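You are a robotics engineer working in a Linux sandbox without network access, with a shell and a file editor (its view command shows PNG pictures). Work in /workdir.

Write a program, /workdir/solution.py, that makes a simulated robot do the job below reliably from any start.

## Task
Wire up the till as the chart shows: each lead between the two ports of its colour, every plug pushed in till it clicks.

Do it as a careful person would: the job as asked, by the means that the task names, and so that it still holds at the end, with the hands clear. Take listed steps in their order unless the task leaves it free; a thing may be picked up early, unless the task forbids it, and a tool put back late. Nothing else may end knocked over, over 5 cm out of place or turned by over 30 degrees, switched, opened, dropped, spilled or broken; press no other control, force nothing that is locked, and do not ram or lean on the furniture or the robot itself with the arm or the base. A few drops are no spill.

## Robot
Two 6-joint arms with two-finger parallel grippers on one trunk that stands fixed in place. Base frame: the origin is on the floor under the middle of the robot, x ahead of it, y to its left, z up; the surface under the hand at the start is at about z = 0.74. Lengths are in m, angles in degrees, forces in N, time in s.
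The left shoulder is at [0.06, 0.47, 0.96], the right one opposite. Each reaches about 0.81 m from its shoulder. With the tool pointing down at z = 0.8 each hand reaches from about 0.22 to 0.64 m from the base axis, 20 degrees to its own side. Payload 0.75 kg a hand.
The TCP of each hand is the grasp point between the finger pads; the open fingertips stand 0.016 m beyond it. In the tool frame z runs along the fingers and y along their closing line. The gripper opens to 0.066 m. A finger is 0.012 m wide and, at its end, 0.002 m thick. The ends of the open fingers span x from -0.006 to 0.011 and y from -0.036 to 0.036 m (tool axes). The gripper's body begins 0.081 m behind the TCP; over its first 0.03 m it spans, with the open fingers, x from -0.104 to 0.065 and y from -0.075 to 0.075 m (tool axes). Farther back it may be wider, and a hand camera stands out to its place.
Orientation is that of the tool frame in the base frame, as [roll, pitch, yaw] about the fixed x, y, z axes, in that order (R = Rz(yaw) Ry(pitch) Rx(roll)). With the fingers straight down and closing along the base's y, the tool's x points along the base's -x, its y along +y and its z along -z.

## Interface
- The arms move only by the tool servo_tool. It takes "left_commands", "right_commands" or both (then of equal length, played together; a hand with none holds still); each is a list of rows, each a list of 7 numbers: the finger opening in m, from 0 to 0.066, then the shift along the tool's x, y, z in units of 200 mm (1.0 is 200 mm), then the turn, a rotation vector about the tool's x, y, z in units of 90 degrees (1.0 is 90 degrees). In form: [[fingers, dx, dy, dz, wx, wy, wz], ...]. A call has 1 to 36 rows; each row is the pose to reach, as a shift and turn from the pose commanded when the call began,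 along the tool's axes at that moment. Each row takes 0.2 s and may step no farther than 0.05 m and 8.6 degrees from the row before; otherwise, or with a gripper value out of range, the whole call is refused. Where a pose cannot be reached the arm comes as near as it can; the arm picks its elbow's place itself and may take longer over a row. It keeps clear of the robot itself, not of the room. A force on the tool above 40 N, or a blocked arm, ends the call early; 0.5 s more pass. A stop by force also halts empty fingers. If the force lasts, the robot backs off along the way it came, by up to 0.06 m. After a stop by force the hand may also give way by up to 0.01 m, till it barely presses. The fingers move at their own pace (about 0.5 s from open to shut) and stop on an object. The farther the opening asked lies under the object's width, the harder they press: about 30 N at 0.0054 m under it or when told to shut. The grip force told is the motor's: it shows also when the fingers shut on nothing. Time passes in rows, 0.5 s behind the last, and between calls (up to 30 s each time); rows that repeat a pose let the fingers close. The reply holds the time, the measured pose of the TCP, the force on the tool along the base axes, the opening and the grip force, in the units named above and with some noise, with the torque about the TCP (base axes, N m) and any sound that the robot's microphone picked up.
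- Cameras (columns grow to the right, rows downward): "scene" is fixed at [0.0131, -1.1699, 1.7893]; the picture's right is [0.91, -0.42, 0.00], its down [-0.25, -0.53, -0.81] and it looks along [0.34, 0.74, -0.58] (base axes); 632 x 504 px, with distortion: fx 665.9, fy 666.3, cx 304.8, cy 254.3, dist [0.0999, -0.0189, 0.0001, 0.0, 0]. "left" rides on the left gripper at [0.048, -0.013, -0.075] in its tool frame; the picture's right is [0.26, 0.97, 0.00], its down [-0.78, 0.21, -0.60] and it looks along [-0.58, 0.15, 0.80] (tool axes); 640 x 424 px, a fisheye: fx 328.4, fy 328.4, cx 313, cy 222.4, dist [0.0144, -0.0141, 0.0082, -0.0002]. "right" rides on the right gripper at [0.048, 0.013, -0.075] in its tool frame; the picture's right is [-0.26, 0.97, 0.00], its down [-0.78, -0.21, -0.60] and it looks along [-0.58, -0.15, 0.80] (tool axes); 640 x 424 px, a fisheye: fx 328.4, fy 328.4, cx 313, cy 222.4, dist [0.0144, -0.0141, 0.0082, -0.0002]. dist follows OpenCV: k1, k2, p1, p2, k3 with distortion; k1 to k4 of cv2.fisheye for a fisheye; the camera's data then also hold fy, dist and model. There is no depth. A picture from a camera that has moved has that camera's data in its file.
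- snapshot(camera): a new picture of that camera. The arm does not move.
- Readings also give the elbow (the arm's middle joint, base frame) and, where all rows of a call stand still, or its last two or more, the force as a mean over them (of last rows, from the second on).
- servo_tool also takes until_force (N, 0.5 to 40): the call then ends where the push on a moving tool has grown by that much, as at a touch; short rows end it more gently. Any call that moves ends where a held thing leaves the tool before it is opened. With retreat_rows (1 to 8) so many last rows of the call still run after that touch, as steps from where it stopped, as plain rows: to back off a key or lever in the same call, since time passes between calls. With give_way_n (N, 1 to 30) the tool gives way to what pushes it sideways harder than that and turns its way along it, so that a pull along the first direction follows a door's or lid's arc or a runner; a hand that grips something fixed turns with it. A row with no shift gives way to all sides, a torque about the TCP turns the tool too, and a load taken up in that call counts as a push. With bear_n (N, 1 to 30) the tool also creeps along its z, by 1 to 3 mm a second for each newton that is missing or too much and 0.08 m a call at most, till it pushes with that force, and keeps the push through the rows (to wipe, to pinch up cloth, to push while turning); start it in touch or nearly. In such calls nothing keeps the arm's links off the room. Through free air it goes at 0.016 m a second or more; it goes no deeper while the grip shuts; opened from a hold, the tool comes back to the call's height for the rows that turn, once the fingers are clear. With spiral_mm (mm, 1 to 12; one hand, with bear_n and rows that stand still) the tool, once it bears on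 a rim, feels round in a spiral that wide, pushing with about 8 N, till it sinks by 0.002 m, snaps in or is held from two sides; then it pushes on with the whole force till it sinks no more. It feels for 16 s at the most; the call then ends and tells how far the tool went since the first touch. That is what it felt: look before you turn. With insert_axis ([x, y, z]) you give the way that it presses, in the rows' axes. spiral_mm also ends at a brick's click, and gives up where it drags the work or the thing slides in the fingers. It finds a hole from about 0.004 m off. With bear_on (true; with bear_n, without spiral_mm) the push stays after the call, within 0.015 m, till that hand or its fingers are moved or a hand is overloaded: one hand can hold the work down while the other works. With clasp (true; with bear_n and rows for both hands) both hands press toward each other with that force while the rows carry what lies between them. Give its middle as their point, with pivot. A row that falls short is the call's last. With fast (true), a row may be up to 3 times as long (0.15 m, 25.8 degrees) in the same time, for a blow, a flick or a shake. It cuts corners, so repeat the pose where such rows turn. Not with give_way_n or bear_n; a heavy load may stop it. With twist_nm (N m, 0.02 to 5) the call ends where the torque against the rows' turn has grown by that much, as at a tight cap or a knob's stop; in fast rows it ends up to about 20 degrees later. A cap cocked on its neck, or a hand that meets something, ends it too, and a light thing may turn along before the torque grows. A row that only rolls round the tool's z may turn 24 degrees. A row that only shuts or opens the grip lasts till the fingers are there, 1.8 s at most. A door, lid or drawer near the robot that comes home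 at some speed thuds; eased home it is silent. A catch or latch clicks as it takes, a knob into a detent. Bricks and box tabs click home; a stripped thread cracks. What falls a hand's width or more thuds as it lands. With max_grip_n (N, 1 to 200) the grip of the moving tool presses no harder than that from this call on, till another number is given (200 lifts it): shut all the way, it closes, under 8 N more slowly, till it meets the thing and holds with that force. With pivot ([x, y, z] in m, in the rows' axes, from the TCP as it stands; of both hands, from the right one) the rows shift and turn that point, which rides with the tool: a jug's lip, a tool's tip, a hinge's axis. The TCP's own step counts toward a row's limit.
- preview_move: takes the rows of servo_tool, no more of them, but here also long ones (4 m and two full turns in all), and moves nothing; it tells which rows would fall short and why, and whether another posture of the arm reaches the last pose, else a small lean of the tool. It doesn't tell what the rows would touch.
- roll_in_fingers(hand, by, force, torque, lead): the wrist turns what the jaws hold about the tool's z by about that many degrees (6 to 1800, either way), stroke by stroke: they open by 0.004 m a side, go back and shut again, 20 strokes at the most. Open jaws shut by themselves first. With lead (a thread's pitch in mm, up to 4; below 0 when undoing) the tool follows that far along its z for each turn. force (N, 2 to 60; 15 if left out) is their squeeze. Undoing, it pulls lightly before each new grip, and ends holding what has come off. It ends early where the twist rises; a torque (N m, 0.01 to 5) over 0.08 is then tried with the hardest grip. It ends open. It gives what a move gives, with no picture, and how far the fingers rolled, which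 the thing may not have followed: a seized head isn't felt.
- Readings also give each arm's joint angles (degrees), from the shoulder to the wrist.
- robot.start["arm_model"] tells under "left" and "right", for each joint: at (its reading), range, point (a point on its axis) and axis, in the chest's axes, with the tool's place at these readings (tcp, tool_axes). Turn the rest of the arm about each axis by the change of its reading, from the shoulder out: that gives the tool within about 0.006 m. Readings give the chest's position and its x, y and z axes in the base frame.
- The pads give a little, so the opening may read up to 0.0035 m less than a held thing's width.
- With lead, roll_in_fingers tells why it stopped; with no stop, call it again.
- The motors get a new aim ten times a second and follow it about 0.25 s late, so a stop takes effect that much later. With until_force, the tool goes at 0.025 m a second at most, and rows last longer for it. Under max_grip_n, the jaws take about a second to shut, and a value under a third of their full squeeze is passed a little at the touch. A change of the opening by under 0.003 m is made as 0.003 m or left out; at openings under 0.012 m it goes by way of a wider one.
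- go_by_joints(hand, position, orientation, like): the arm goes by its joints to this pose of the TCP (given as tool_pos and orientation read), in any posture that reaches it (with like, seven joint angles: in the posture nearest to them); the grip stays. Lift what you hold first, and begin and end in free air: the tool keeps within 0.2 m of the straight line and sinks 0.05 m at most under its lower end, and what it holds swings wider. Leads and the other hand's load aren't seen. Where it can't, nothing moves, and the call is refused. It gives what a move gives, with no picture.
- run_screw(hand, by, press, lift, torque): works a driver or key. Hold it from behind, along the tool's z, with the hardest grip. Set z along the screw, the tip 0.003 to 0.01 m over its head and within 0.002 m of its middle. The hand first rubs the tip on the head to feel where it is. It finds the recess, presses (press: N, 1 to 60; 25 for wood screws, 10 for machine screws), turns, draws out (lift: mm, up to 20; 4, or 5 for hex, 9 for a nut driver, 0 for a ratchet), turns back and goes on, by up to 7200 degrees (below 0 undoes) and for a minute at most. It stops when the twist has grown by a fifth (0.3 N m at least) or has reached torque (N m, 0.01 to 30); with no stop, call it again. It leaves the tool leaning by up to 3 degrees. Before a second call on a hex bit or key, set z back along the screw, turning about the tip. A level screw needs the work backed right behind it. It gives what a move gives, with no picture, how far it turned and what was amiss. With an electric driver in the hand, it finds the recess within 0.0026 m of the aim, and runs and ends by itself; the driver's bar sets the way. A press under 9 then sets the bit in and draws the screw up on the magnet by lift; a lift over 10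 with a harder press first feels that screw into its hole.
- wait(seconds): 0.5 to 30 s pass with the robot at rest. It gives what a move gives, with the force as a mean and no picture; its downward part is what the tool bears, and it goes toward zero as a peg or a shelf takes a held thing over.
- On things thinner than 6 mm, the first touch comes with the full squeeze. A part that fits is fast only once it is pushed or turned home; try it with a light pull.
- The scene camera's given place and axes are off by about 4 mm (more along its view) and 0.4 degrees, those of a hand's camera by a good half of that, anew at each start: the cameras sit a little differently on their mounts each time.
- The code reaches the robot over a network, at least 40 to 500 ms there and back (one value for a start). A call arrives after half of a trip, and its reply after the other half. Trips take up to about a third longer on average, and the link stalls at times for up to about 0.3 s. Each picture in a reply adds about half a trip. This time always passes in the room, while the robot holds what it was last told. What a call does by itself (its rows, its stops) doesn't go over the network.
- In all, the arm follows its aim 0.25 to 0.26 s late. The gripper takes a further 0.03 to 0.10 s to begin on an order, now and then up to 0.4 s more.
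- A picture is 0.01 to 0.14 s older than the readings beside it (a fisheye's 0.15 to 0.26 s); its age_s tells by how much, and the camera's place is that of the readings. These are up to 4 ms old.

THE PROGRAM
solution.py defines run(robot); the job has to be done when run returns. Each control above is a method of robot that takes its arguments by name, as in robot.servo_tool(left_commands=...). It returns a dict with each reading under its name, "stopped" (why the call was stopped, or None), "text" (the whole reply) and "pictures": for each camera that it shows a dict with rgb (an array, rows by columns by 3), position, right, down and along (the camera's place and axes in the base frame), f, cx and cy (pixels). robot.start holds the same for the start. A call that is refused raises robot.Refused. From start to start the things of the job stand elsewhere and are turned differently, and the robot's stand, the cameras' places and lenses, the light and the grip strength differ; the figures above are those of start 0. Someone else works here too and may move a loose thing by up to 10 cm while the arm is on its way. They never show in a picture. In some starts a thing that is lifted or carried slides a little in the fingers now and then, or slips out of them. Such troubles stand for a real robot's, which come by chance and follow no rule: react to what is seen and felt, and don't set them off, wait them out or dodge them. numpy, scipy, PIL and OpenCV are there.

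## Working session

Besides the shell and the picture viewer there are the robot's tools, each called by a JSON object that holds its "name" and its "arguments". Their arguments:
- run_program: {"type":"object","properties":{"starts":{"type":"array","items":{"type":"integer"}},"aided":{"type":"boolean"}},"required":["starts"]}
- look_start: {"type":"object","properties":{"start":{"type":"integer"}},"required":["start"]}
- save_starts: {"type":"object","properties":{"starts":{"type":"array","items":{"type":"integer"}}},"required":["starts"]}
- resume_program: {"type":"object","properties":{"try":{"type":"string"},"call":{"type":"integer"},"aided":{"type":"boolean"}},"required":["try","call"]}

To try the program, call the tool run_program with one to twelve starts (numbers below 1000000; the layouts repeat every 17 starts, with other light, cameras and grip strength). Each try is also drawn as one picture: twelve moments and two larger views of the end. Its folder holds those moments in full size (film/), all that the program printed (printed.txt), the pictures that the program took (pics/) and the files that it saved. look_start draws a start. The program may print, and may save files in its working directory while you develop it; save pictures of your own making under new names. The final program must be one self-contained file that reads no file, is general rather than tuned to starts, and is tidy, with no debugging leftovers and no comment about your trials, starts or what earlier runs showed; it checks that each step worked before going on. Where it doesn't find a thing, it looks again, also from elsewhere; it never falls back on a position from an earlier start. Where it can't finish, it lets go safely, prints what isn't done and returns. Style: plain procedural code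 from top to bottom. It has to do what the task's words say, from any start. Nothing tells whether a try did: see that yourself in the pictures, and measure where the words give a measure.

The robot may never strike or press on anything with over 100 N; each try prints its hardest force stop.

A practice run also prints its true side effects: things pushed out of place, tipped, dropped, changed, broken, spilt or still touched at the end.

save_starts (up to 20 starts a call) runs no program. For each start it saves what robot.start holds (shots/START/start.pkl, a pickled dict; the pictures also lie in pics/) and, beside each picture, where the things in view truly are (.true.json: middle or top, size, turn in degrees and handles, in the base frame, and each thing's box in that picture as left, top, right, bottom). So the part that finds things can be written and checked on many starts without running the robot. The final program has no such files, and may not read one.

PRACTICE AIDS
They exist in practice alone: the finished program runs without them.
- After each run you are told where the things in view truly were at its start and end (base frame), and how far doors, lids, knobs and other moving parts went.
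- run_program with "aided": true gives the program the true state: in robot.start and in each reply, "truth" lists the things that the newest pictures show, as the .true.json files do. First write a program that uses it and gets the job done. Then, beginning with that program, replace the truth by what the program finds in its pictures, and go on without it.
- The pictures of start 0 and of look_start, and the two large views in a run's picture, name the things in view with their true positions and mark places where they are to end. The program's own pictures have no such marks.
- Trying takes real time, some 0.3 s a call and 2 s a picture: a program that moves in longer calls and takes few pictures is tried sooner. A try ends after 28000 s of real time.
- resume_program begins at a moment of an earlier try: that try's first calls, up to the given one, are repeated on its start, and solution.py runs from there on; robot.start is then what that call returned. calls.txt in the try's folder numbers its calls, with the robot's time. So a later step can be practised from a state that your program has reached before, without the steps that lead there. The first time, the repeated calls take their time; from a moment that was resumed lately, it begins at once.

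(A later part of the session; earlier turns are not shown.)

```bash
cd /workdir; cat src/c_motion.py src/d_world.py
```

```text
# ---------------------------------------------------------------- moving

def tool_turn(yaw, tilt, lean=0.0):
    """The fingers point down and by the tilt toward the heading; the camera looks that way from behind them."""
    return rot_z(yaw) @ rot_x(lean) @ rot_y(np.pi - tilt)


def backed(pose, distance):
    return pose @ frame((0, 0, -distance))


def joint_room(q):
    """By how many degrees the joints stay within their working range; below zero they do not."""
    return min((q / RAD - JOINT_RANGE[0]).min(), (JOINT_RANGE[1] - q / RAD).min())


def between(a, b, step, turn):
    """Poses along the straight way from a to b, b included."""
    way = frame_twist(inverse(a) @ b)
    count = int(max(1, np.ceil(np.linalg.norm(way[:3]) / step), np.ceil(np.linalg.norm(way[3:]) / turn)))
    return [a @ twist_frame(way * k / count) for k in range(1, count + 1)]


def swing(a, b):
    """Readings along the way on which every joint turns evenly."""
    count = int(np.ceil(abs((b - a) * [1.3, 1.3, 1, 0.8, 0.8, 0.7]).max() / (4 * RAD))) + 1
    return [a + (b - a) * k / count for k in range(1, count + 1)]


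def listen(reply):
    HEARD.append(str(reply.get("heard", "")))
    return reply


def trailing(arm, q):
    """By how much the joints read beyond their aims at this posture; the shoulder's share grows with the reach."""
    reach = arm["upper"] * np.sin(q[1] + arm["crank"]) + arm["fore"] * np.sin(q[1] + q[2])
    return np.where(arm["way"] > 0, *LAG) * [1, reach / 0.43, 1, 1, 1, 1]


def send(robot, hand, aims, **options):
    """Gives the motors these aims one after the other, in as many rows and calls as that takes."""
    arm = ARM[hand]
    aims = [pose for a, b in zip([arm["aim"]] + aims, aims) for pose in between(a, b, 0.047, 8 * RAD)]
    for first in range(0, len(aims), 36):
        part = aims[first:first + 36]
        ways = [frame_twist(inverse(arm["aim"]) @ aim) for aim in part]
        rows = [[float(v) for v in (arm["opening"], *way[:3] / 0.2, *way[3:] / (np.pi / 2))] for way in ways]
        reply = listen(robot.servo_tool(**{hand + "_commands": rows}, **options))
        arm["joints"], arm["width"] = joints_for(hand, read_pose(reply, hand)), reply[hand + "_gripper_width"]
        arm["force"] = np.array(reply.get(hand + "_mean force", reply[hand + "_ft_force"]))
        if "the measured one" in reply["text"]:
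            arm["aim"] = read_pose(reply, hand)
        elif reply["stopped"] or "out of reach" in reply["text"]:
            arm["aim"] = pose_for(hand, arm["joints"] - trailing(arm, arm["joints"]))
        else:
            arm["aim"] = part[-1]
            continue
        raise RuntimeError(f"the {hand} arm was held up")


def follow(robot, hand, path):
    """Takes the joints through these readings. Each joint trails its aim by its friction, so the aim runs ahead."""
    arm = ARM[hand]
    aim, last, turned, aims = joints_for(hand, arm["aim"]), arm["joints"], arm["joints"], []
    for q in path:
        moves = abs(q - last) > 0.03 * RAD
        turned = np.where(moves & (np.sign(q - last) != arm["way"]), last, turned)
        arm["way"] = np.where(moves, np.sign(q - last), arm["way"])
        aim = np.where(moves, q - trailing(arm, q), aim)
        last = np.where(moves, q, last)
        aims.append(pose_for(hand, aim))
    send(robot, hand, aims + aims[-1:] * 2)
    # A joint that has just slid some way tells where its aim really is.
    slid = (arm["joints"] - turned) * arm["way"] > 0.3 * RAD
    arm["aim"] = pose_for(hand, np.where(slid, arm["joints"] - trailing(arm, arm["joints"]), aim))


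def go_straight(robot, hand, *poses, step=0.02):
    stops = [true_tool(hand), *poses]
    follow(robot, hand, [readings_for(hand, pose) for a, b in zip(stops, stops[1:]) for pose in between(a, b, step, 6 * RAD)])


def step_aim(robot, hand, step, rows=3):
    send(robot, hand, [pose_for(hand, joints_for(hand, ARM[hand]["aim"]) + step)] * rows)


def nudge(robot, hand, pose):
    """A small step: the aim moves by what is missing, and through most of the play of a joint that has to turn back."""
    arm = ARM[hand]
    step = readings_for(hand, pose) - arm["joints"]
    back = (step * arm["way"] < 0) & (abs(step) > np.array([0.08, 0.1, 0.12, 0.6, 0.4, 0.6]) * RAD)
    arm["way"] = np.where(back, -arm["way"], arm["way"])
    step_aim(robot, hand, step + 0.7 * back * arm["way"] * (LAG[1] - LAG[0]))


def ease_off(robot, hand):
    """Takes the push off the tool without moving it."""
    arm = ARM[hand]
    send(robot, hand, [pose_for(hand, arm["joints"] - trailing(arm, arm["joints"]))] * 2)


def set_down(robot, hand, pose):
    """From just above this pose, lowers the tool to it or till it meets the table."""
    arm = ARM[hand]
    touching = min(arm["force"][2] + 4.5, 13)
    for _ in range(3):
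        if gap(true_tool(hand), pose) > 0.012:
            raise RuntimeError(f"the {hand} fingers do not get down to the table")
        if arm["force"][2] > touching or abs(apply(inverse(pose), true_tool(hand)[:3, 3]) / [0.002, 0.0015, 0.001]).max() < 1:
            return
        nudge(robot, hand, pose)


def set_fingers(robot, hand, opening):
    ARM[hand]["opening"] = opening
    send(robot, hand, [ARM[hand]["aim"]] * 5)


def look(robot, hand):
    return make_view(hand, listen(robot.snapshot(camera=hand))["pictures"][hand])


# ---------------------------------------------------------------- what stands where

def port_pose(port):
    return FACES[port["device"]] @ frame((0, port["offset"], 0))


def note_port(port, pose):
    FACES[port["device"]] = frame(pose[:3, 3], rot_z(heading(pose))) @ frame((0, -port["offset"], 0))


def empty_ports(colour):
    return [port for port in PORTS if port["colour"] == colour and not port["wired"]]


def seated(port):
    """The pose of a plug that is home in this port."""
    return port_pose(port) @ frame((-BODY[port["colour"]][0], 0, 0))


def plug_box(colour, pose):
    length = BODY[colour][0] + (TIP[colour] + BOOT[0]) / 2
    return pose @ frame(((TIP[colour] - BOOT[0]) / 2, 0, 0)), (length, *BODY[colour][1:])


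def device_boxes():
    return [(face @ frame(((front + back) / 2, 0, top - 0.2 - PORT_Z)), ((back - front) / 2, half, 0.2))
            for name, face in FACES.items() for front, back, half, top in DEVICES[name]["boxes"]]


def obstacles(loose=()):
    """The boxes to keep clear of: the deck, the devices, the plugs in them and these loose plugs."""
    boxes = [(frame((DECK[0] - 0.5, 0, DECK[1] - 0.02)), (0.5, 1.0, 0.02))] + device_boxes()
    boxes += [plug_box(port["colour"], seated(port)) for port in PORTS if port["wired"]]
    return boxes + [plug_box(plug["colour"], plug["pose"]) for plug in loose]


def clearance(points, boxes):
    into = np.array([inverse(pose) for pose, _ in boxes])
    local = points @ into[:, :3, :3].transpose(0, 2, 1) + into[:, None, :3, 3]
    return box_distance(local, np.array([half for _, half in boxes])[:, None], 0).min()


def finger_points(opening, count=None):
    finger = FINGER[:count] + [0, opening / 2, 0]
    return np.vstack([finger, finger * [1, -1, 1]])


def hand_points(opening):
    return np.vstack([finger_points(opening), GRIPPER])


def other_hand(hand):
    return HANDS[1 - HANDS.index(hand)]


def arm_room(hand, points):
    """How far (m) these points stay off the other hand."""
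    other = other_hand(hand)
    return cdist(points, apply(true_tool(other), hand_points(ARM[other]["width"]))).min() - 0.02


def hand_room(hand, pose, points, boxes):
    """How far (m) these points of the hand stay off the boxes. The robot keeps a distance from its deck, by its readings."""
    read = pose_for(hand, readings_for(hand, pose))
    return min(clearance(apply(pose, points), boxes), clearance(apply(read, points), boxes[:1]) - 0.009)


def overreach(colour, pose, slack=0.0):
    """By how much (m) a plug at this pose draws its cord beyond what is free of it, where it is held fast."""
    tethers = SNAGS[colour] + [(port_pose(port)[:3, 3], 0.33) for port in PORTS if port["colour"] == colour and port["wired"]]
    return max([0] + [np.linalg.norm(apply(pose, CORD_END) - spot) - free + slack for spot, free in tethers])


def cords_at(points):
    cells = np.round((points[..., :2] - GRID[0, 0, :2]) / CELL).astype(int).clip(0, np.array(CORDS.shape) - 1)
    return CORDS[cells[..., 0], cells[..., 1]]


def on_open_table(view, plug):
    """False for what only seems to lie on the table: a spot inside a device, or one behind a plug that is home."""
    eye, place = view["camera"][:3, 3], plug["pose"][:3, 3]
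    homes = [seated(port)[:3, 3] for port in PORTS if port["wired"] and port["colour"] == plug["colour"]]
    return (clearance(place[None], obstacles()[:1] + device_boxes()) > 0
            and all(np.linalg.norm(np.cross(home - eye, unit(place - eye))) > 0.012 for home in homes))


def is_gone(view, plug):
    """Whether a near view shows bare table where the plug was."""
    shape = plug_look(view, plug["colour"], plug["pose"])[2]
    bare = view["wood"] & ~view["mask"][plug["colour"]]
    return gap(plug["pose"], view["camera"]) < 0.31 and shape.sum() > 50 and bare[shape].mean() > 0.8


def track_ports(view):
    """Moves a device whose empty port shows away from its place, and notes a port that has lost its plug."""
    for colour in COLOURS:
        for pose in find_ports(view, colour):
            port = min((port for port in PORTS if port["colour"] == colour), key=lambda port: gap(port_pose(port), pose))
            off, far = gap(port_pose(port), pose), gap(pose, view["camera"])
            if far < 0.3 and off < (0.025 if port["wired"] else 0.12):
                port["wired"] = False
                if off > 0.03 or port["lost"]:
                    note_port(port, pose)
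                    port["lost"] = far > 0.26


def take_in(view):
    """Brings the devices, the loose plugs and the map of the cords up to date. Gives the plugs that the view shows."""
    track_ports(view)
    shown, bodies = [], np.zeros((len(COLOURS), *view["wood"].shape), bool)
    for colour, body in zip(COLOURS, bodies):
        seen = [plug for plug in find_plugs(view, colour) if on_open_table(view, plug)]
        seen.sort(key=lambda plug: -plug["merit"])
        known = [plug for plug in LOOSE[colour] if not is_gone(view, plug)]
        LOOSE[colour] = []
        for plug in [plug for plug in seen if gap(plug["pose"], view["camera"]) < 0.31] + known + seen:
            apart = all(gap(plug["pose"], other["pose"]) > 0.013 for other in LOOSE[colour])
            if apart and len(LOOSE[colour]) < len(empty_ports(colour)):
                LOOSE[colour].append(plug)
                body |= ndimage.binary_dilation(plug_look(view, colour, plug["pose"])[2], iterations=4)
        shown += seen
    local = apply(inverse(view["camera"]), GRID)
    pixels, near = to_pixels(view["lens"], local), np.linalg.norm(local, axis=-1) < 0.31
    CORDS[near & (sample(view["wood"] | bodies.any(axis=0), pixels) > 0.5)] = 0
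    for number, (colour, body) in enumerate(zip(COLOURS, bodies), 1):
        CORDS[near & (sample(view["mask"][colour] & ~body, pixels) > 0.5)] = number
    return shown


def place_devices(marks, views):
    """Sets the devices' faces from the ports among the landmarks. False if they do not add up to the chart."""
    places = {}
    for colour in COLOURS:
        found = sorted((mark for mark in marks if mark["kind"] == ("port", colour)), key=lambda mark: -len(mark["sights"]))
        found = [mark_place(mark) for mark in found]
        pair = found[:1] + [place for place in found if np.linalg.norm(place - found[0]) > 0.04][:1]
        if len(pair) < 2:
            return False
        for port, place in zip(empty_ports(colour), sorted(pair, key=lambda place: -place[1])):
            places[port["device"], colour] = place
    for name, device in DEVICES.items():
        spots = np.array([places[name, colour] for colour in device["ports"]])
        offsets = np.array(list(device["ports"].values()))
        if len(spots) > 1:
            yaw = np.arctan2(spots[-1, 0] - spots[0, 0], spots[0, 1] - spots[-1, 1])
        else:
            poses = [(gap(pose, view["camera"]), pose) for view in views for pose in find_ports(view, *device["ports"])
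                     if np.linalg.norm(pose[:3, 3] - spots[0]) < 0.03]
            yaw = np.average([heading(pose) for _, pose in poses], weights=[far ** -4 for far, _ in poses]) if poses else 0.0
        middles = spots - offsets[:, None] * rot_z(yaw)[:, 1]
        if np.ptp(middles, axis=0).max() > 0.012:
            return False
        FACES[name] = frame([*middles.mean(axis=0)[:2], PORT_Z], rot_z(yaw))
    return True


def find_snags(views):
    """Notes where the loop of a cord runs in under a device, as it may be caught there."""
    for (name, face), colour in itertools.product(FACES.items(), COLOURS):
        half = DEVICES[name]["boxes"][0][2]
        foot = apply(face, np.array([(x, y, TABLE_Z + 0.002 - PORT_Z) for x in (-0.004, -0.007) for y in np.arange(-half, half, 0.002)]))
        hits = np.zeros(len(foot), int)
        for view in views:
            local = apply(inverse(view["camera"]), foot)
            hits += (sample(view["mask"][colour], to_pixels(view["lens"], local)) > 0.5) & (np.linalg.norm(local, axis=1) < 0.5)
        if hits.sum() > 5 and LOOSE[colour]:
            spot = foot[hits > 0].mean(axis=0)
            free = min(np.linalg.norm(apply(plug["pose"], CORD_END) - spot) for plug in LOOSE[colour])
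            SNAGS[colour] = [max(SNAGS[colour] + [(spot, free)], key=lambda snag: snag[1])]


# ---------------------------------------------------------------- routes

def post(hand, x, y, z, yaw, tilt):
    """A pose given for the left hand in metres and degrees, mirrored for the right one."""
    return frame((x, y * SIDE[hand], z), tool_turn(yaw * SIDE[hand] * RAD, tilt * RAD))


def route_margin(hand, path):
    """How far (m) the gripper stays off things along these readings."""
    points, boxes = hand_points(max(ARM[hand]["opening"], ARM[hand]["width"])), obstacles()
    points = np.vstack([points, PAD + [[-0.028, 0, 0.012], [0.025, 0, 0]]]) if ARM[hand]["opening"] == 0 else points
    poses = [true_tool(hand, q) for q in path]
    return min(min(hand_room(hand, pose, points, boxes), arm_room(hand, apply(pose, points)),
                   apply(pose, points)[:, 2].min() - TABLE_Z - 0.02) for pose in poses)


def route_strain(hand, path):
    load = ARM[hand]["load"]
    return max(overreach(load["colour"], true_tool(hand, q) @ load["pose"]) for q in path) if load else 0.0


def travel(robot, hand, goal):
    """Goes through free air by the lowest route that keeps clear of things and does not draw a held lead tight."""
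    first, last = ARM[hand]["joints"], readings_for(hand, goal)
    enough = min(0.025, route_margin(hand, [first, last])) - 0.003
    allowed = route_strain(hand, [first, last]) + 0.005
    routes = []
    for turns, (inward, up) in itertools.product(([first, last], [(first + last) / 2]), DETOURS):
        vias = [true_tool(hand, q) for q in turns if up]
        vias = [shifted(via, (inward * (0.31 - via[0, 3]), 0, np.clip(0.82 + up - via[2, 3], 0, up))) for via in vias]
        stops = [first] + [readings_for(hand, via) for via in vias] + [last]
        path = [q for a, b in zip(stops, stops[1:]) for q in swing(a, b)]
        margin, cramp = route_margin(hand, path), max(0, *(-3 - joint_room(q) for q in stops[1:]))
        routes.append((max(0, enough - margin) + 0.3 * max(0, route_strain(hand, path) - allowed) + 0.002 * cramp, margin, path))
        if routes[-1][0] == 0:
            break
    routes = [route for route in routes if route[1] >= min(0, enough)]
    if not routes:
        raise RuntimeError(f"the {hand} arm has no free route")
    follow(robot, hand, min(routes, key=lambda route: route[0])[2])


def draw_back(robot, hand, distance):
    """Lifts the hand along its fingers, or as near to that as the joints and the things around allow."""
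    here, points, boxes, ways = true_tool(hand), hand_points(ARM[hand]["width"]), obstacles(), []
    for ahead, share in itertools.product((0, 0.4, -0.4), (1, 0.7, 0.35, 0)):
        goal = shifted(backed(here, share * distance), (ahead * distance, 0, (1 - share) * distance))
        room = min(hand_room(hand, pose, points, boxes) for pose in between(here, goal, 0.015, 1))
        ways.append((min(room, 0.002) + 0.002 * min(joint_room(readings_for(hand, goal)) + 2, 0), goal))
    go_straight(robot, hand, max(ways, key=lambda way: way[0])[1])


def take_turn(robot, hand):
    """Parks the other arm, so that this one has the table to itself."""
    other = other_hand(hand)
    parked = post(other, 0.28, 0.46, 1.0, 0, 0)
    if gap(true_tool(other), parked) > 0.05:
        travel(robot, other, parked)
```

```bash
cd /workdir; cat src/e_plan.py src/g_main.py
```

```text
# ---------------------------------------------------------------- choosing grips and places

def tool_at_port(port, held, depth, off=(0.0, 0.0)):
    """The tool's pose with the held plug's tip this deep in the port; below zero it is before the face."""
    colour = port["colour"]
    return port_pose(port) @ frame((depth - BODY[colour][0] - TIP[colour], *off)) @ inverse(held)


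def port_room(hand, port, held):
    """The joints' room in degrees while the held plug goes into the port; below zero it cannot be done."""
    home = tool_at_port(port, held, TIP[port["colour"]])
    if clearance(apply(home, hand_points(0.03)), obstacles()) < 0.003:
        return -1.0
    before, inside, beyond = (joint_room(readings_for(hand, tool_at_port(port, held, depth))) for depth in (-0.05, 0.015, 0.025))
    return min(before, inside, max(beyond, 0.1))


def held_as_planned(tilt):
    return inverse(frame(-tool_turn(0, tilt * RAD) @ PAD - [0.004, 0, 0], tool_turn(0, tilt * RAD)))


def grip_opening(plug, grip):
    width = 2 * BOOT[1] if grip["along"] == BY_BOOT else 2 * BODY[plug["colour"]][2 if plug["on_side"] else 1]
    return width + grip["spare"]


def grasp_pose(plug, grip):
    """The tool's pose with the fingers on either side of the plug and their tips at the table."""
    yaw = heading(plug["pose"]) + np.pi * grip["reverse"]
    turn = tool_turn(yaw, grip["tilt"] * RAD, grip["lean"] * RAD)
    pose = frame(apply(plug["pose"], np.array([grip["along"], 0, 0])) - turn @ PAD, turn)
    under = plug["pose"][2, 3] - BODY[plug["colour"]][1 if plug["on_side"] else 2]
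    floor = np.clip(under, TABLE_Z - 0.003, TABLE_Z + 0.001)
    up = rot_z(yaw) @ rot_x(grip["lean"] * RAD)[:, 2]
    return shifted(pose, up / up[2] * (floor - apply(pose, finger_points(grip_opening(plug, grip), 4))[:, 2].min()))


def grip_trouble(plug, grip):
    """What speaks against a grip where the plug lies: little room for the joints, or things under the fingers."""
    pose, opening = grasp_pose(plug, grip), grip_opening(plug, grip)
    room = min(joint_room(readings_for(grip["hand"], backed(pose, back))) for back in (0, 0.07))
    if room < 0:
        return np.inf
    points = np.vstack([hand_points(opening) - [0, 0, back] for back in (0, 0.015, 0.035, 0.07)])
    fixed = hand_room(grip["hand"], pose, points, obstacles())
    if fixed < 0.003 or apply(pose, GRIPPER)[:, 2].min() < TABLE_Z + 0.008:
        return np.inf
    others = [plug_box(p["colour"], p["pose"]) for plugs in LOOSE.values() for p in plugs if gap(p["pose"], plug["pose"]) > 0.008]
    others += [(seated(port) @ frame((-0.04, 0, -0.003)), (0.015, 0.004, 0.005)) for port in PORTS if port["wired"]]
    loose = clearance(apply(pose, points), others) if others else 1.0
    across = np.linspace((opening - grip["spare"]) / 2 + 0.001, opening / 2 + 0.003, 5)
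    swept = np.array([(x, side * y, 0.014) for x in np.linspace(-0.006, 0.012, 8) for y in across for side in (-1, 1)])
    cords = cords_at(apply(pose, swept))
    own = cords == COLOURS.index(plug["colour"]) + 1
    return (0.12 * max(0, 8 - room) + 150 * max(0, 0.01 - fixed) + 1200 * max(0, 0.003 - loose) + min(5, 40 * own.mean())
            + min(9, 70 * np.mean((cords > 0) & ~own)) + sum(2.5 * likeness(plug, grip, *miss) for miss in MISSES))


def likeness(plug, grip, missed_pose, missed_grip):
    """How much a grip resembles one that has failed."""
    if gap(plug["pose"], missed_pose) > 0.02:
        return 0.0
    return np.mean([grip[key] == missed_grip[key] for key in ("hand", "tilt", "lean", "reverse", "along")]) ** 3


def port_cost(plug, port):
    """A lead stays uncrossed if its left plug goes to its left port."""
    ports = empty_ports(plug["colour"])
    others = [p for p in LOOSE[plug["colour"]] if gap(p["pose"], plug["pose"]) > 0.008]
    if len(ports) < 2 or not others:
        return 0.0
    is_left = rot_z(heading(plug["pose"]))[:, 1] @ (plug["pose"] - others[0]["pose"])[:3, 3] > 0
    return 0.0 if is_left == (port is ports[0]) else 1.0


def choose_grip(plug, hands=HANDS):
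    """The best grip for a plug: one that takes it straight to a port, or else one to lay it somewhere better."""
    leans, alongs, grips = (0, 10, -10, 20, -20, 30, -30, 38, -38, 44, -44), (-0.004, -0.009, 0.003, 0.009, BY_BOOT), []
    if "only cord" in plug:
        leans, alongs = leans[:3], alongs[-1:]
    for hand in hands:
        for tilt in (25, 20, 30, 15, 35, 10, 40, 45, 0, -10, -20):
            ways = [(port_cost(plug, port) + 0.12 * max(0, 8 - room), port) for port in empty_ports(plug["colour"])
                    for room in [port_room(hand, port, held_as_planned(tilt))] if room > 0 and tilt >= 10 and not plug["on_side"]]
            way_cost, port = min(ways, key=lambda way: way[0], default=(0, None))
            for lean, reverse, along, spare in itertools.product(leans, (False, True), alongs, (0.014, 0.008)):
                direct = port is not None and abs(lean) <= 20 and not reverse and abs(along + 0.003) < 0.007
                cost = way_cost + 0.02 * abs(tilt - 25) if direct else 3.5 + 0.02 * abs(tilt - (0 if plug["on_side"] else 15))
                cost += 0.07 * abs(lean) + 0.5 * reverse + 70 * abs(along + 0.004) + 0.5 * ((spare < 0.01) != (abs(lean) > 15))
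                grips.append({"hand": hand, "tilt": tilt, "lean": lean, "reverse": reverse, "along": along, "spare": spare,
                              "port": port if direct else None, "cost": cost})
    best = None
    for grip in sorted(grips, key=lambda grip: grip["cost"]):
        if best and grip["cost"] >= best["cost"]:
            break
        grip["cost"] += grip_trouble(plug, grip)
        if grip["cost"] < (best["cost"] if best else np.inf):
            best = grip
    return best


def cord_stretches(colour, end):
    """Straight stretches of a colour's cord, each as the plug whose boot it might be, pointing toward the lead's end."""
    cells = GRID[(CORDS == COLOURS.index(colour) + 1) & (GRID[..., 0] < min(face[0, 3] for face in FACES.values()) - 0.04)]
    stretches = []
    for cell in cells[::4]:
        around = cells[np.linalg.norm(cells - cell, axis=1) < 0.015, :2]
        spreads, axes = np.linalg.eigh(np.cov(around.T, bias=True))
        way = axes[:, 1] * np.sign(axes[:, 1] @ (end - cell)[:2])
        pose = lying_plug(colour, *around.mean(axis=0), np.arctan2(way[1], way[0]), False) @ frame((-BY_BOOT, 0, -0.001))
        if spreads[0] < 0.0025 ** 2 and spreads[1] > 0.006 ** 2 and all(gap(pose, other["pose"]) > 0.01 for other in stretches):
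            stretches.append({"colour": colour, "on_side": False, "pose": pose, "only cord": True})
    return stretches


def cord_end(colour):
    """Where the loose plug of a lead lies; of a hidden one, the spot where most of its colour shows."""
    if LOOSE[colour]:
        return LOOSE[colour][0]["pose"][:3, 3]
    free = GRID[..., 0] < min(face[0, 3] for face in FACES.values()) - 0.04
    return GRID.reshape(-1, 3)[ndimage.uniform_filter(np.float32((CORDS == COLOURS.index(colour) + 1) & free), 9).argmax()]


def tool_at_rest(colour, held, spot, roll):
    """The tool's pose with the held plug at a spot (x, y, heading), rolled, and it or the gripper just on the table."""
    pose = frame([spot[0], spot[1], TABLE_Z], rot_z(spot[2]) @ rot_x(roll)) @ inverse(held)
    lowest = min(apply(pose, finger_points(0.02))[:, 2].min(), apply(pose, GRIPPER)[:, 2].min() - 0.008,
                 apply(pose @ held, plug_points(colour)[0])[:, 2].min())
    return shifted(pose, (0, 0, TABLE_Z + 0.0005 - lowest))


def choose_rest(hand, colour, held, on_side, port):
    """Where to lay the held plug so that a hand can take it to a port: the tool's pose there."""
    ports = [port] if port else empty_ports(colour)
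    takers = [(h, tilt) for p in ports for h in HANDS for tilt in (15, 25, 35) if port_room(h, p, held_as_planned(tilt)) > 3]
    others = [p for plugs in LOOSE.values() for p in plugs]
    boxes, points, here = obstacles(others), hand_points(0.035), true_tool(hand) @ held
    own = (CORDS == COLOURS.index(colour) + 1) & (len(empty_ports(colour)) < 2)
    space = ndimage.distance_transform_edt((CORDS == 0) | own) * CELL
    yaws, spots = np.r_[-135, -90, -60:61:20, 90, 135, 180] * RAD, []
    for x, y, yaw in itertools.product(np.arange(0.27, 0.48, 0.02), np.arange(-0.4, 0.36, 0.02), yaws):
        plug = lying_plug(colour, x, y, yaw, False)
        axis = apply(plug, np.array([[a, 0, 0] for a in (-0.04, -0.02, 0, 0.02)]))
        cells = np.round((axis[:, :2] - GRID[0, 0, :2]) / CELL).astype(int)
        cost = 100 * max(0, 0.035 - space[cells[:, 0], cells[:, 1]].min()) + 4 * gap(plug, here) + 15 * max(0, 0.32 - x)
        cost += 0.5 * np.arccos(np.clip(plug[:3, 0] @ here[:3, 0], -1, 1)) + 80 * overreach(colour, plug, 0.04)
        cost += 4 * (abs(yaw) > 65 * RAD) + 1.5 * sum(gap(plug, rest) < 0.035 for laid, rest in RESTS if laid == colour)
        spots.append((cost, (x, y, yaw), plug, axis))
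    best = (np.inf, None)
    for cost, spot, plug, axis in sorted(spots, key=lambda s: s[0]):
        if cost >= best[0]:
            break
        cost += 80 * max(0, 0.045 - clearance(axis, boxes)) + 60 * max(0, 0.07 - clearance(axis, device_boxes()))
        if cost >= best[0]:
            continue
        rooms = [min(joint_room(readings_for(h, plug @ frame(turn=rot_z(swerve)) @ inverse(held_as_planned(tilt))))
                     for swerve in (-0.6, 0.6)) for h, tilt in takers]
        cost += 0.3 * np.clip(12 - max(rooms, default=0), 0, 20)
        for roll in (48 * RAD, -48 * RAD) if on_side else (0.0,):
            pose = tool_at_rest(colour, held, spot, roll + on_side * np.sign(here[2, 1]) * np.pi / 2)
            visits = [pose, backed(pose, 0.03), backed(pose, 0.07), shifted(pose, (0, 0, 0.025)), shifted(pose, (0, 0, 0.05))]
            if cost < best[0] and all(joint_room(readings_for(hand, visit)) > 2 and hand_room(hand, visit, points, boxes) > 0.008
                                      for visit in visits):
                best = (cost, pose)
    return best[1]


def choose_hold(hand):
    """The tool's pose with its fingertips on the printer's lid, clear of the other hand. None if there is no room."""
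    boxes, points, side, best = obstacles(), hand_points(0.004), SIDE[hand], (0.015, None)
    for spot, yaw, tilt, roll in itertools.product(((0.1, 0.02), (0.075, 0.03), (0.06, 0.042)), range(0, 91, 10),
                                                   (10, 25, 40, 50, 60), range(-90, 91, 30)):
        place = apply(FACES["printer"], np.array([spot[0], spot[1] * side, DEVICES["printer"]["boxes"][1][3] - PORT_Z]))
        pose = backed(frame(place, tool_turn(-side * yaw * RAD, tilt * RAD) @ rot_z(roll * RAD)), 0.016)
        room = 0.01 + 0.003 * min(joint_room(readings_for(hand, shifted(pose, (0, 0, up)))) for up in (0.04, -0.03))
        if room > best[0]:
            room = min(room, clearance(apply(pose, GRIPPER), boxes), arm_room(hand, apply(pose, points)), 0.05)
            best = max(best, (room, pose), key=lambda hold: hold[0])
    return best[1]


# ---------------------------------------------------------------- the job

def urgency(plug):
    """A plug that lies close to a device or to the deck is best taken before other leads get in the way."""
    place = plug["pose"][:3, 3]
    return np.clip(150 * (0.09 - clearance(place[None], device_boxes())), 0, 6) + np.clip(200 * (DECK[0] + 0.07 - place[0]), 0, 9)


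def next_plug(robot, rounds):
    """The plug to take next, and the grip for it: easy ones first, and a lead that is begun before the others."""
    open_colours = [colour for colour in COLOURS if empty_ports(colour)]
    ranks = {colour: 2.5 * len(empty_ports(colour)) + 0.5 * ORDER.index(colour) + 2 * max(0, rounds[colour] - 4)
             for colour in open_colours}
    first = min(ranks, key=ranks.get)
    if not LOOSE[first]:
        rounds[first] += 1
        search(robot, first)
    plugs = [plug for colour in open_colours for plug in LOOSE[colour] if sum(gap(plug["pose"], pose) < 0.02 for pose, _ in MISSES) < 4]
    choices = [(ranks[plug["colour"]] + grip["cost"] - urgency(plug), plug, grip) for plug in plugs
               for grip in [choose_grip(plug)] if grip and grip["cost"] < 9 + rounds[plug["colour"]]]
    if not LOOSE[first] or not choices:
        rounds[first] += 1
        tug(robot, first)
        raise RuntimeError(f"the {first} lead had to be moved first")
    return min(choices, key=lambda choice: choice[0])[1:]


def empty_hands(robot):
    """After a mishap: a plug that is still held is laid down, and both hands come up clear of things."""
    for hand, arm in ARM.items():
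        if arm["load"] and arm["width"] < 0.003:
            arm["load"] = None
        if true_tool(hand)[2, 3] < 0.8:
            ease_off(robot, hand)
            if not arm["load"] and arm["opening"] == 0:
                set_fingers(robot, hand, arm["width"] + 0.012)
            if arm["load"]:
                go_straight(robot, hand, shifted(true_tool(hand), -0.03 * (true_tool(hand) @ arm["load"]["pose"])[:3, 0]))
            draw_back(robot, hand, 0.045)
        if arm["load"]:
            lay_down(robot, hand)
        arm["opening"] = max(arm["opening"], 0.03)


def wire_up(robot):
    rounds = dict.fromkeys(COLOURS, 0)
    for _ in range(40):
        try:
            empty_hands(robot)
            if all(port["wired"] for port in PORTS):
                inspect(robot)
            if all(port["wired"] for port in PORTS) or any(port["tries"] > 10 for port in PORTS):
                return
            for port in PORTS:
                if port["lost"]:
                    find_again(robot, port)
            plug, grip = next_plug(robot, rounds)
            rounds[plug["colour"]] += 1
            pick(robot, plug, grip)
            for port in ports_in_reach(grip["hand"])[:1]:
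                plug_in(robot, grip["hand"], port)
        except (RuntimeError, robot.Refused) as trouble:
            print(f"Trying again: {trouble}.")


def job(robot):
    for hand in HANDS:
        set_up_arm(robot.start, hand)
    try:
        survey(robot)
        wire_up(robot)
    except (RuntimeError, robot.Refused) as trouble:
        print(f"Giving up: {trouble}.")
    try:
        empty_hands(robot)
        for hand in HANDS:
            take_turn(robot, hand)
    except (RuntimeError, robot.Refused) as trouble:
        print(f"The hands could not be cleared: {trouble}.")
    for port in PORTS:
        if not port["wired"]:
            print(f"Not done: the {port['colour']} port of the {port['device']} has no plug.")
```

```bash
cd /workdir; cat src/f_act.py
```

```text
# ---------------------------------------------------------------- looking for things

def view_from(robot, hand, place):
    take_turn(robot, hand)
    travel(robot, hand, post(hand, *place))
    return look(robot, hand)


def survey(robot):
    """Looks over the table with both hands' cameras, learns the arms' errors and finds the devices and the plugs."""
    views = []
    for places in (POSTS[:6], POSTS[6:]):
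        views += [view_from(robot, hand, place) for hand in HANDS[::-1] for place in places]
        marks = calibrate(views)
        if place_devices(marks, views):
            for view in views:
                take_in(view)
            find_snags(views)
            return
    raise RuntimeError("the eight ports were not all found")


def search(robot, colour):
    """Looks from one post after another, near the colour's cord first, till one of its loose plugs shows."""
    cord = GRID[CORDS == COLOURS.index(colour) + 1]
    middle = np.median(cord, axis=0) if len(cord) else np.zeros(3)
    for hand, place in sorted(itertools.product(HANDS, POSTS), key=lambda p: gap(post(p[0], *p[1]), frame(middle))):
        take_in(view_from(robot, hand, place))
        if LOOSE[colour]:
            return


def forget(plug):
    LOOSE[plug["colour"]] = [p for p in LOOSE[plug["colour"]] if gap(p["pose"], plug["pose"]) > 0.013]


def posts_before(pose):
    """The nearer hand, and the posts from which it can look at this spot on a device's face."""
    hand = min(HANDS, key=lambda hand: gap(pose, frame(ARM[hand]["shoulder"])))
    x, y = pose[:2, 3] * [1, SIDE[hand]]
    near = [(max(x - back, 0.3), y + aside, 0.88, 0, 35) for back in (0.12, 0.17) for aside in (0, 0.06, -0.06)]
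    return hand, [place for place in near if joint_room(readings_for(hand, post(hand, *place))) > 0] + POSTS


def find_again(robot, port):
    """Looks at a device from before it, and then from the posts, till its port shows."""
    hand, places = posts_before(port_pose(port))
    for place in places:
        take_in(view_from(robot, hand, place))
        if not port["lost"]:
            return
    port["lost"] = False
    raise RuntimeError(f"the {port['colour']} port of the {port['device']} was not found again")


def inspect(robot):
    """Looks at every port with the fingers wide open, so that a plug that has come out again is noticed."""
    for port in PORTS:
        hand, places = posts_before(port_pose(port))
        ARM[hand]["opening"] = 0.066
        take_in(view_from(robot, hand, places[0]))


def sight(robot, hand, plug, swerve):
    """The plug as a new picture shows it, if it has not moved far or turned by more than so many degrees."""
    view, colour = look(robot, hand), plug["colour"]
    near = [p for p in take_in(view) if p["colour"] == colour and gap(p["pose"], plug["pose"]) < 0.02]
    seen = [p for p in near if p["pose"][:3, 0] @ plug["pose"][:3, 0] >= np.cos(swerve * RAD)]
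    if seen:
        return min(seen, key=lambda p: gap(p["pose"], plug["pose"]))
    pose, rim = fit(view, colour, plug_rim, plug["pose"], (0.003, 0.003, 0.003, 3, 3, 3), (10, 7, 4, 3, 2, 1.5))
    if rim > 0.045 and plug_look(view, colour, pose)[0] > 0.55:
        return dict(plug, pose=pose)
    if not near:
        forget(plug)
    raise RuntimeError(f"the {colour} plug is not where it was")


def squared(held, on_side):
    """A plug's pose in the tool's frame as shut fingers leave it: in the middle, with its sides along the pads."""
    pitch = np.arctan2(held[2, 0], -held[0, 0])
    return frame(held[:3, 3] * [1, 0, 1], tool_turn(0, pitch).T @ rot_x(on_side * np.pi / 2 + (held[0, 0] > 0) * np.pi))


def without(view, colour, doubtful):
    """The view less these points of a colour's outline."""
    return dict(view, edges={colour: [part[~doubtful] for part in view["edges"][colour]]})


def off_finger(view, colour, side):
    """How many pixels each point of a colour's outline lies off that finger's edge, toward the other finger."""
    hand = view["hand"]
    ends = apply(inverse(view["camera"]) @ true_tool(hand, view["joints"]), (FINGER_EDGE + [0, ARM[hand]["width"] / 2, 0]) * [1, side, 1])
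    return view["edges"][colour][0] @ unit(np.cross(*ends)) * -side * view["lens"]["f"]


def check_load(view):
    """Measures how the held plug sits in the fingers. False if the picture does not show that clearly."""
    arm = ARM[view["hand"]]
    load, tool, fits = arm["load"], true_tool(view["hand"], view["joints"]), []
    colour, near = load["colour"], np.sign(arm["mount"][1, 3])
    if arm["width"] < 0.014:
        view = without(view, colour, off_finger(view, colour, near) < MARGIN)
    spread = np.array([0.003, 0.002, 0.003, 0.5, 5, 0.5])[[0, 2, 1, 3, 5, 4] if load["on_side"] else range(6)]
    for pitch, x, z in itertools.product((0, -12, 12, -25, 25, -40, 40), (0, -0.004, 0.004), (0, 0.004, -0.004)):
        slid = frame(PAD + [x, 0, z], rot_y(pitch * RAD)) @ frame(-PAD) @ squared(load["pose"], load["on_side"])
        pose, rim = fit(view, colour, plug_rim, tool @ slid, spread)
        body, boot, _ = plug_look(view, colour, pose)
        fits.append((rim + 0.03 * body + 0.02 * boot, pose))
        if fits[0][0] > 0.095:
            break
    merit, pose = max(fits, key=lambda f: f[0])
    if merit > 0.075:
        load["pose"] = inverse(tool) @ pose
    return merit > 0.075


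def check_port(view, port):
    """Measures where the port is, by the part of its rim that neither the fingers nor the held plug cut off.
    False if the picture does not show it near its place."""
    colour, fits = port["colour"], []
    camera = inverse(true_tool(view["hand"], view["joints"]) @ ARM[view["hand"]]["load"]["pose"]) @ view["camera"]
    hidden = plug_rim(colour, camera[:3, 3], view["edges"][colour][0] @ camera[:3, :3].T)[0] < 0.0012
    view = without(view, colour, hidden | (np.minimum(off_finger(view, colour, 1), off_finger(view, colour, -1)) < MARGIN))
    for x, y in itertools.product((0, 0.006, -0.006), (0, 0.004, -0.004, 0.008, -0.008)):
        guess = port_pose(port) @ frame((x, y, 0))
        fits.append(fit(view, colour, plate_rim, guess, (0.005, 0.005, 0.001, 0.3, 0.3, 1)))
        if fits[0][1] > 0.06:
            break
    pose, rim = max(fits, key=lambda f: f[1])
    if rim > 0.035:
        sight_line = (pose - view["camera"])[:3, 3]
        note_port(port, shifted(pose, 0.5 * sight_line * (PORT_Z - pose[2, 3]) / min(sight_line[2], -0.04)))
    return rim > 0.035


def caught_cord(low, high):
    """Whether another lead's cord has come up with the fingers: it shows beside them before and after lifting, as thick as ever."""
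    hand = high["hand"]
    tips = to_pixels(high["lens"], apply(inverse(high["camera"]) @ true_tool(hand, high["joints"]), PAD))
    near = cv2.circle(np.zeros(high["wood"].shape, np.uint8), np.int32(tips).tolist(), 90, 1, -1) > 0
    return any((near & ndimage.binary_dilation(low["mask"][colour], iterations=8) & (ndimage.distance_transform_edt(mask) > 6)).any()
               for colour, mask in high["mask"].items() if colour != ARM[hand]["load"]["colour"])


# ---------------------------------------------------------------- handling a plug

def lift(robot, plug, grip, widths):
    """Shuts the fingers on a plug or a cord and lifts it. Gives the picture from up there.
    What is not within these widths, or brings another lead with it, is left on the table."""
    hand, pose = grip["hand"], grasp_pose(plug, grip)
    arm = ARM[hand]
    go_straight(robot, hand, backed(pose, 0.012), backed(pose, 0.004), step=0.006)
    set_down(robot, hand, pose)
    set_fingers(robot, hand, 0.0)
    if widths[0] < arm["width"] < widths[1]:
        pose, low = true_tool(hand), look(robot, hand)
        arm["load"] = {"colour": plug["colour"], "on_side": plug["on_side"], "port": grip["port"], "firm": False,
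                       "pose": squared(inverse(pose) @ plug["pose"], plug["on_side"])}
        points, boxes = hand_points(arm["width"]), obstacles()
        rises = [shifted(backed(pose, back), (0, 0, 0.055 + back * pose[2, 2])) for back in (0, 0.03, 0.06)]
        go_straight(robot, hand, max(rises, key=lambda rise: min(0.005, *(hand_room(hand, stop, points, boxes)
                                                                           for stop in between(pose, rise, 0.015, 1)))))
        high = look(robot, hand)
        if arm["width"] < widths[0]:
            arm["load"] = None
            raise RuntimeError(f"the {plug['colour']} lead slipped out of the fingers")
        if not caught_cord(low, high):
            return high
        go_straight(robot, hand, shifted(pose, (0, 0, 0.004)), step=0.012)
    let_go(robot, hand, max(arm["width"] + 0.008, grip_opening(plug, grip)))
    raise RuntimeError(f"the fingers did not shut on the {plug['colour']} lead alone")


def pick(robot, plug, grip):
    """Takes the plug off the table; the arm's load then tells how it is held."""
    hand, colour = grip["hand"], plug["colour"]
    arm = ARM[hand]
    MISSES.append((plug["pose"], grip))
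    take_turn(robot, hand)
    arm["opening"] = grip_opening(plug, grip)
    travel(robot, hand, backed(grasp_pose(plug, grip), 0.07))
    plug = sight(robot, hand, plug, 180)
    planned = MISSES.pop()[1]
    grip = choose_grip(plug, [hand])
    MISSES.append((plug["pose"], grip or planned))
    if grip is None or grip["cost"] > planned["cost"] + 5:
        raise RuntimeError(f"the {hand} hand cannot take the {colour} plug well")
    arm["opening"] = grip_opening(plug, grip)
    if abs(frame_twist(inverse(true_tool(hand)) @ backed(grasp_pose(plug, grip), 0.07)) / np.repeat([0.015, 0.2], 3)).max() > 1:
        travel(robot, hand, backed(grasp_pose(plug, grip), 0.07))
    go_straight(robot, hand, backed(grasp_pose(plug, grip), 0.022))
    plug = sight(robot, hand, plug, 20)
    view = lift(robot, plug, grip, (0.003, 2 * BODY[colour][1] + 0.005))
    MISSES.pop()
    forget(plug)
    load = arm["load"]
    flat, edgewise = (abs(arm["width"] + 0.001 - 2 * half) < 0.0018 for half in BODY[colour][1:])
    if flat or edgewise:
        load["on_side"], load["pose"] = not flat, squared(load["pose"], not flat)
    load["firm"] = check_load(view) and (flat or edgewise)


def let_go(robot, hand, opening):
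    """Opens the fingers, draws them back and looks at what they have left."""
    ease_off(robot, hand)
    ARM[hand]["load"] = None
    set_fingers(robot, hand, opening)
    draw_back(robot, hand, 0.065)
    view = look(robot, hand)
    take_in(view)
    return view


def lay_down(robot, hand):
    """Lays the held plug flat on the table, where it is easy to take to its port."""
    arm = ARM[hand]
    load = arm["load"]
    rest = choose_rest(hand, load["colour"], load["pose"], load["on_side"], load["port"])
    if rest is None:
        raise RuntimeError(f"there is no place to lay the {load['colour']} plug")
    RESTS.append((load["colour"], rest @ load["pose"]))
    travel(robot, hand, shifted(rest, (0, 0, 0.045)))
    try:
        go_straight(robot, hand, shifted(rest, (0, 0, 0.005)), step=0.012)
        set_down(robot, hand, shifted(rest, (0, 0, 0.001)))
    finally:
        let_go(robot, hand, max(arm["width"], 2 * BODY[load["colour"]][1]) + 0.012)


def tug(robot, colour):
    """Takes a lead by its cord, so that a plug that is hidden or hard to take can be drawn into the open."""
    end = cord_end(colour)
    choices = [(grip["cost"] + 40 * abs(gap(stretch["pose"], frame(end)) - 0.035), stretch, grip)
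               for stretch in cord_stretches(colour, end) for grip in [choose_grip(stretch)] if grip]
    if not choices:
        LOOSE[colour].clear()
        raise RuntimeError(f"the {colour} lead cannot be taken")
    _, stretch, grip = min(choices, key=lambda choice: choice[0])
    hand = grip["hand"]
    MISSES.append((stretch["pose"], grip))
    take_turn(robot, hand)
    ARM[hand]["opening"] = 0.05
    travel(robot, hand, backed(grasp_pose(stretch, grip), 0.07))
    take_in(look(robot, hand))
    seen = [other for other in cord_stretches(colour, apply(stretch["pose"], np.array([0.1, 0, 0])))
            if gap(other["pose"], stretch["pose"]) < 0.012]
    if not seen:
        raise RuntimeError(f"the {colour} cord is not where it was")
    ARM[hand]["opening"] = grip_opening(stretch, grip)
    lift(robot, min(seen, key=lambda other: gap(other["pose"], stretch["pose"])), grip, (0.0008, 0.011))
    LOOSE[colour].clear()
    lay_down(robot, hand)


def ports_in_reach(hand):
    """The empty ports that the held plug can go into, held as it is; the one it is meant for comes first."""
    load = ARM[hand]["load"]
    shallow = apply(inverse(load["pose"]), finger_points(0, 4))[:, 2].min() > 0.002
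    if not load["firm"] or load["on_side"] or shallow or load["pose"][0, 0] > -0.55 or load["pose"][2, 0] < 0.05:
        return []
    ports = [port for port in empty_ports(load["colour"]) if port_room(hand, port, load["pose"]) > -1
             and (port is load["port"] or not overreach(load["colour"], seated(port)))]
    return sorted(ports, key=lambda port: port is not load["port"])


def held_tip(hand):
    """Where the held plug's tip is in the tool's frame."""
    load = ARM[hand]["load"]
    return apply(load["pose"], np.array([BODY[load["colour"]][0] + TIP[load["colour"]], 0, 0]))


def tip_in_port(hand, port):
    return apply(inverse(port_pose(port)) @ true_tool(hand), held_tip(hand))


def line_up(robot, hand, port, off):
    """Brings the plug up before the port, measuring both anew on the way. False if it has to be taken anew."""
    load = ARM[hand]["load"]
    travel(robot, hand, tool_at_port(port, load["pose"], -0.062, off + [0, 0.008]))
    for depth, above in ((-0.042, 0.004), (-0.026, 0.002)):
        go_straight(robot, hand, tool_at_port(port, load["pose"], depth, off + [0, above]), step=0.008)
        view = look(robot, hand)
        load["firm"] = check_load(view)
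        if not any(other is port for other in ports_in_reach(hand)):
            return False
        if not check_port(view, port):
            port["lost"] = True
            raise RuntimeError(f"the {port['colour']} port of the {port['device']} is not where it was")
    return True


def creep(robot, hand, port, shift):
    """Moves the aim by a shift along the port's axes.
    The shoulder and the elbow have much play, so they only ever turn the way that leads into the port."""
    arm, axes = ARM[hand], port_pose(port)[:3, :3]
    step, inward = (readings_for(hand, shifted(true_tool(hand), axes @ s)) - arm["joints"] for s in (shift, [0.001, 0, 0]))
    way = np.r_[np.sign(step[0]) if abs(step[0]) > 0.05 * RAD else arm["way"][0], np.sign(inward[1:3]), arm["way"][3:]]
    step[1:3] *= step[1:3] * way[1:3] > 0
    step += 0.6 * (way != arm["way"]) * way * (LAG[1] - LAG[0])
    arm["way"] = way
    step_aim(robot, hand, step)


def touch(robot, hand, port, off):
    """Creeps along the port's axis by sight till the tip meets something."""
    arm = ARM[hand]
    free = [arm["force"]]
    while len(free) < 15 and (tip := tip_in_port(hand, port))[0] < -0.004:
        creep(robot, hand, port, [np.clip(-0.4 * tip[0], 0.002, 0.005), *0.6 * (off - tip[1:])])
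        free.append(arm["force"])
    for _ in range(14):
        tip = tip_in_port(hand, port)
        if (np.median(free[-4:], axis=0) - arm["force"]) @ port_pose(port)[:3, 0] > 1.2 or tip[0] > 0.005:
            return
        creep(robot, hand, port, [0.001, *0.4 * (off - tip[1:])])


def clicked():
    return any("snap" in sound for sound in HEARD)


def press(robot, hand, port, wiggle, rises, spare, way):
    """Works the plug in with a wiggle, which takes much less force than a plain push. The push grows by these rises (N),
    and by what is spare while the plug makes little headway. True if the hand goes this whole way (m) without a click."""
    arm, inward = ARM[hand], port_pose(port)[:3, 0]
    first = depth = tip_in_port(hand, port)[0]
    moved = extra = sag = 0.0
    for count in range(24):
        more = rises[count] if count < len(rises) else min(1.2, spare - extra) if moved < 0.0005 else 0.0
        extra += more * (count >= len(rises))
        sag, sagged = max(0, -0.0015 - tip_in_port(hand, port)[2]), sag
        shift = inward * moved + [0, 0, 2.3 * sag - 2 * sagged]
        step = readings_for(hand, shifted(true_tool(hand), shift)) - arm["joints"]
        aim = pose_for(hand, joints_for(hand, arm["aim"]) + step + more * inward @ jacobian(hand, held_tip(hand)) / STIFFNESS)
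        send(robot, hand, [aim @ frame(turn=rot_z(angle)) for angle in wiggle] + [aim] * 2)
        moved = max(0, tip_in_port(hand, port)[0] - depth)
        depth += moved
        blocked = count >= 4 and depth < 0.005 and depth - first < 0.003
        if clicked() or blocked or depth - first > way or np.linalg.norm(arm["force"]) > 34:
            break
    return not clicked() and depth - first > way


def press_home(robot, hand, port):
    """Presses till the click. A printer that slides away is held down by the other hand, where there is room for that."""
    spare, helper = DEVICES[port["device"]]["push"] - 5, other_hand(hand)
    if not press(robot, hand, port, WIGGLE, (3, 2), spare, TIP[port["colour"]] + 0.005):
        return
    hold = choose_hold(helper) if port["device"] == "printer" else None
    if hold is None:
        press(robot, hand, port, WIDE_WIGGLE, (0,), spare, 0.022)
        return
    ARM[helper]["opening"] = 0.004
    travel(robot, helper, shifted(hold, (0, 0, 0.04)))
    try:
        go_straight(robot, helper, shifted(hold, (0, 0, -0.004)), step=0.008)
        step_aim(robot, helper, np.array([0, 0, -14]) @ jacobian(helper, PAD) / STIFFNESS)
        press(robot, hand, port, WIGGLE, (1,), 10, 0.018)
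        ease_off(robot, hand)
    finally:
        ease_off(robot, helper)
        go_straight(robot, helper, shifted(hold, (0, 0, 0.04)))
        take_turn(robot, hand)


def pull_out(robot, hand, port):
    here, outward = true_tool(hand), -port_pose(port)[:3, 0]
    angles = np.tile(WIGGLE, 2 if tip_in_port(hand, port)[0] > 0.005 else 0)
    wiggles = [shifted(here, outward * 0.0003 * k) @ frame(turn=rot_z(angle)) for k, angle in enumerate(angles)]
    go_straight(robot, hand, *wiggles, shifted(here, outward * 0.04), step=0.005)


def plug_in(robot, hand, port):
    """Puts the held plug into the port, or backs away with it if that fails."""
    arm = ARM[hand]
    for _ in range(4):
        off = np.array(AIM_OFFSETS[port["tries"] % len(AIM_OFFSETS)])
        if not line_up(robot, hand, port, off):
            return
        port["tries"] += 1
        HEARD.clear()
        touch(robot, hand, port, off)
        press_home(robot, hand, port)
        ease_off(robot, hand)
        if clicked():
            port["wired"] = True
            let_go(robot, hand, arm["width"] + 0.011)
            return
        pull_out(robot, hand, port)
```

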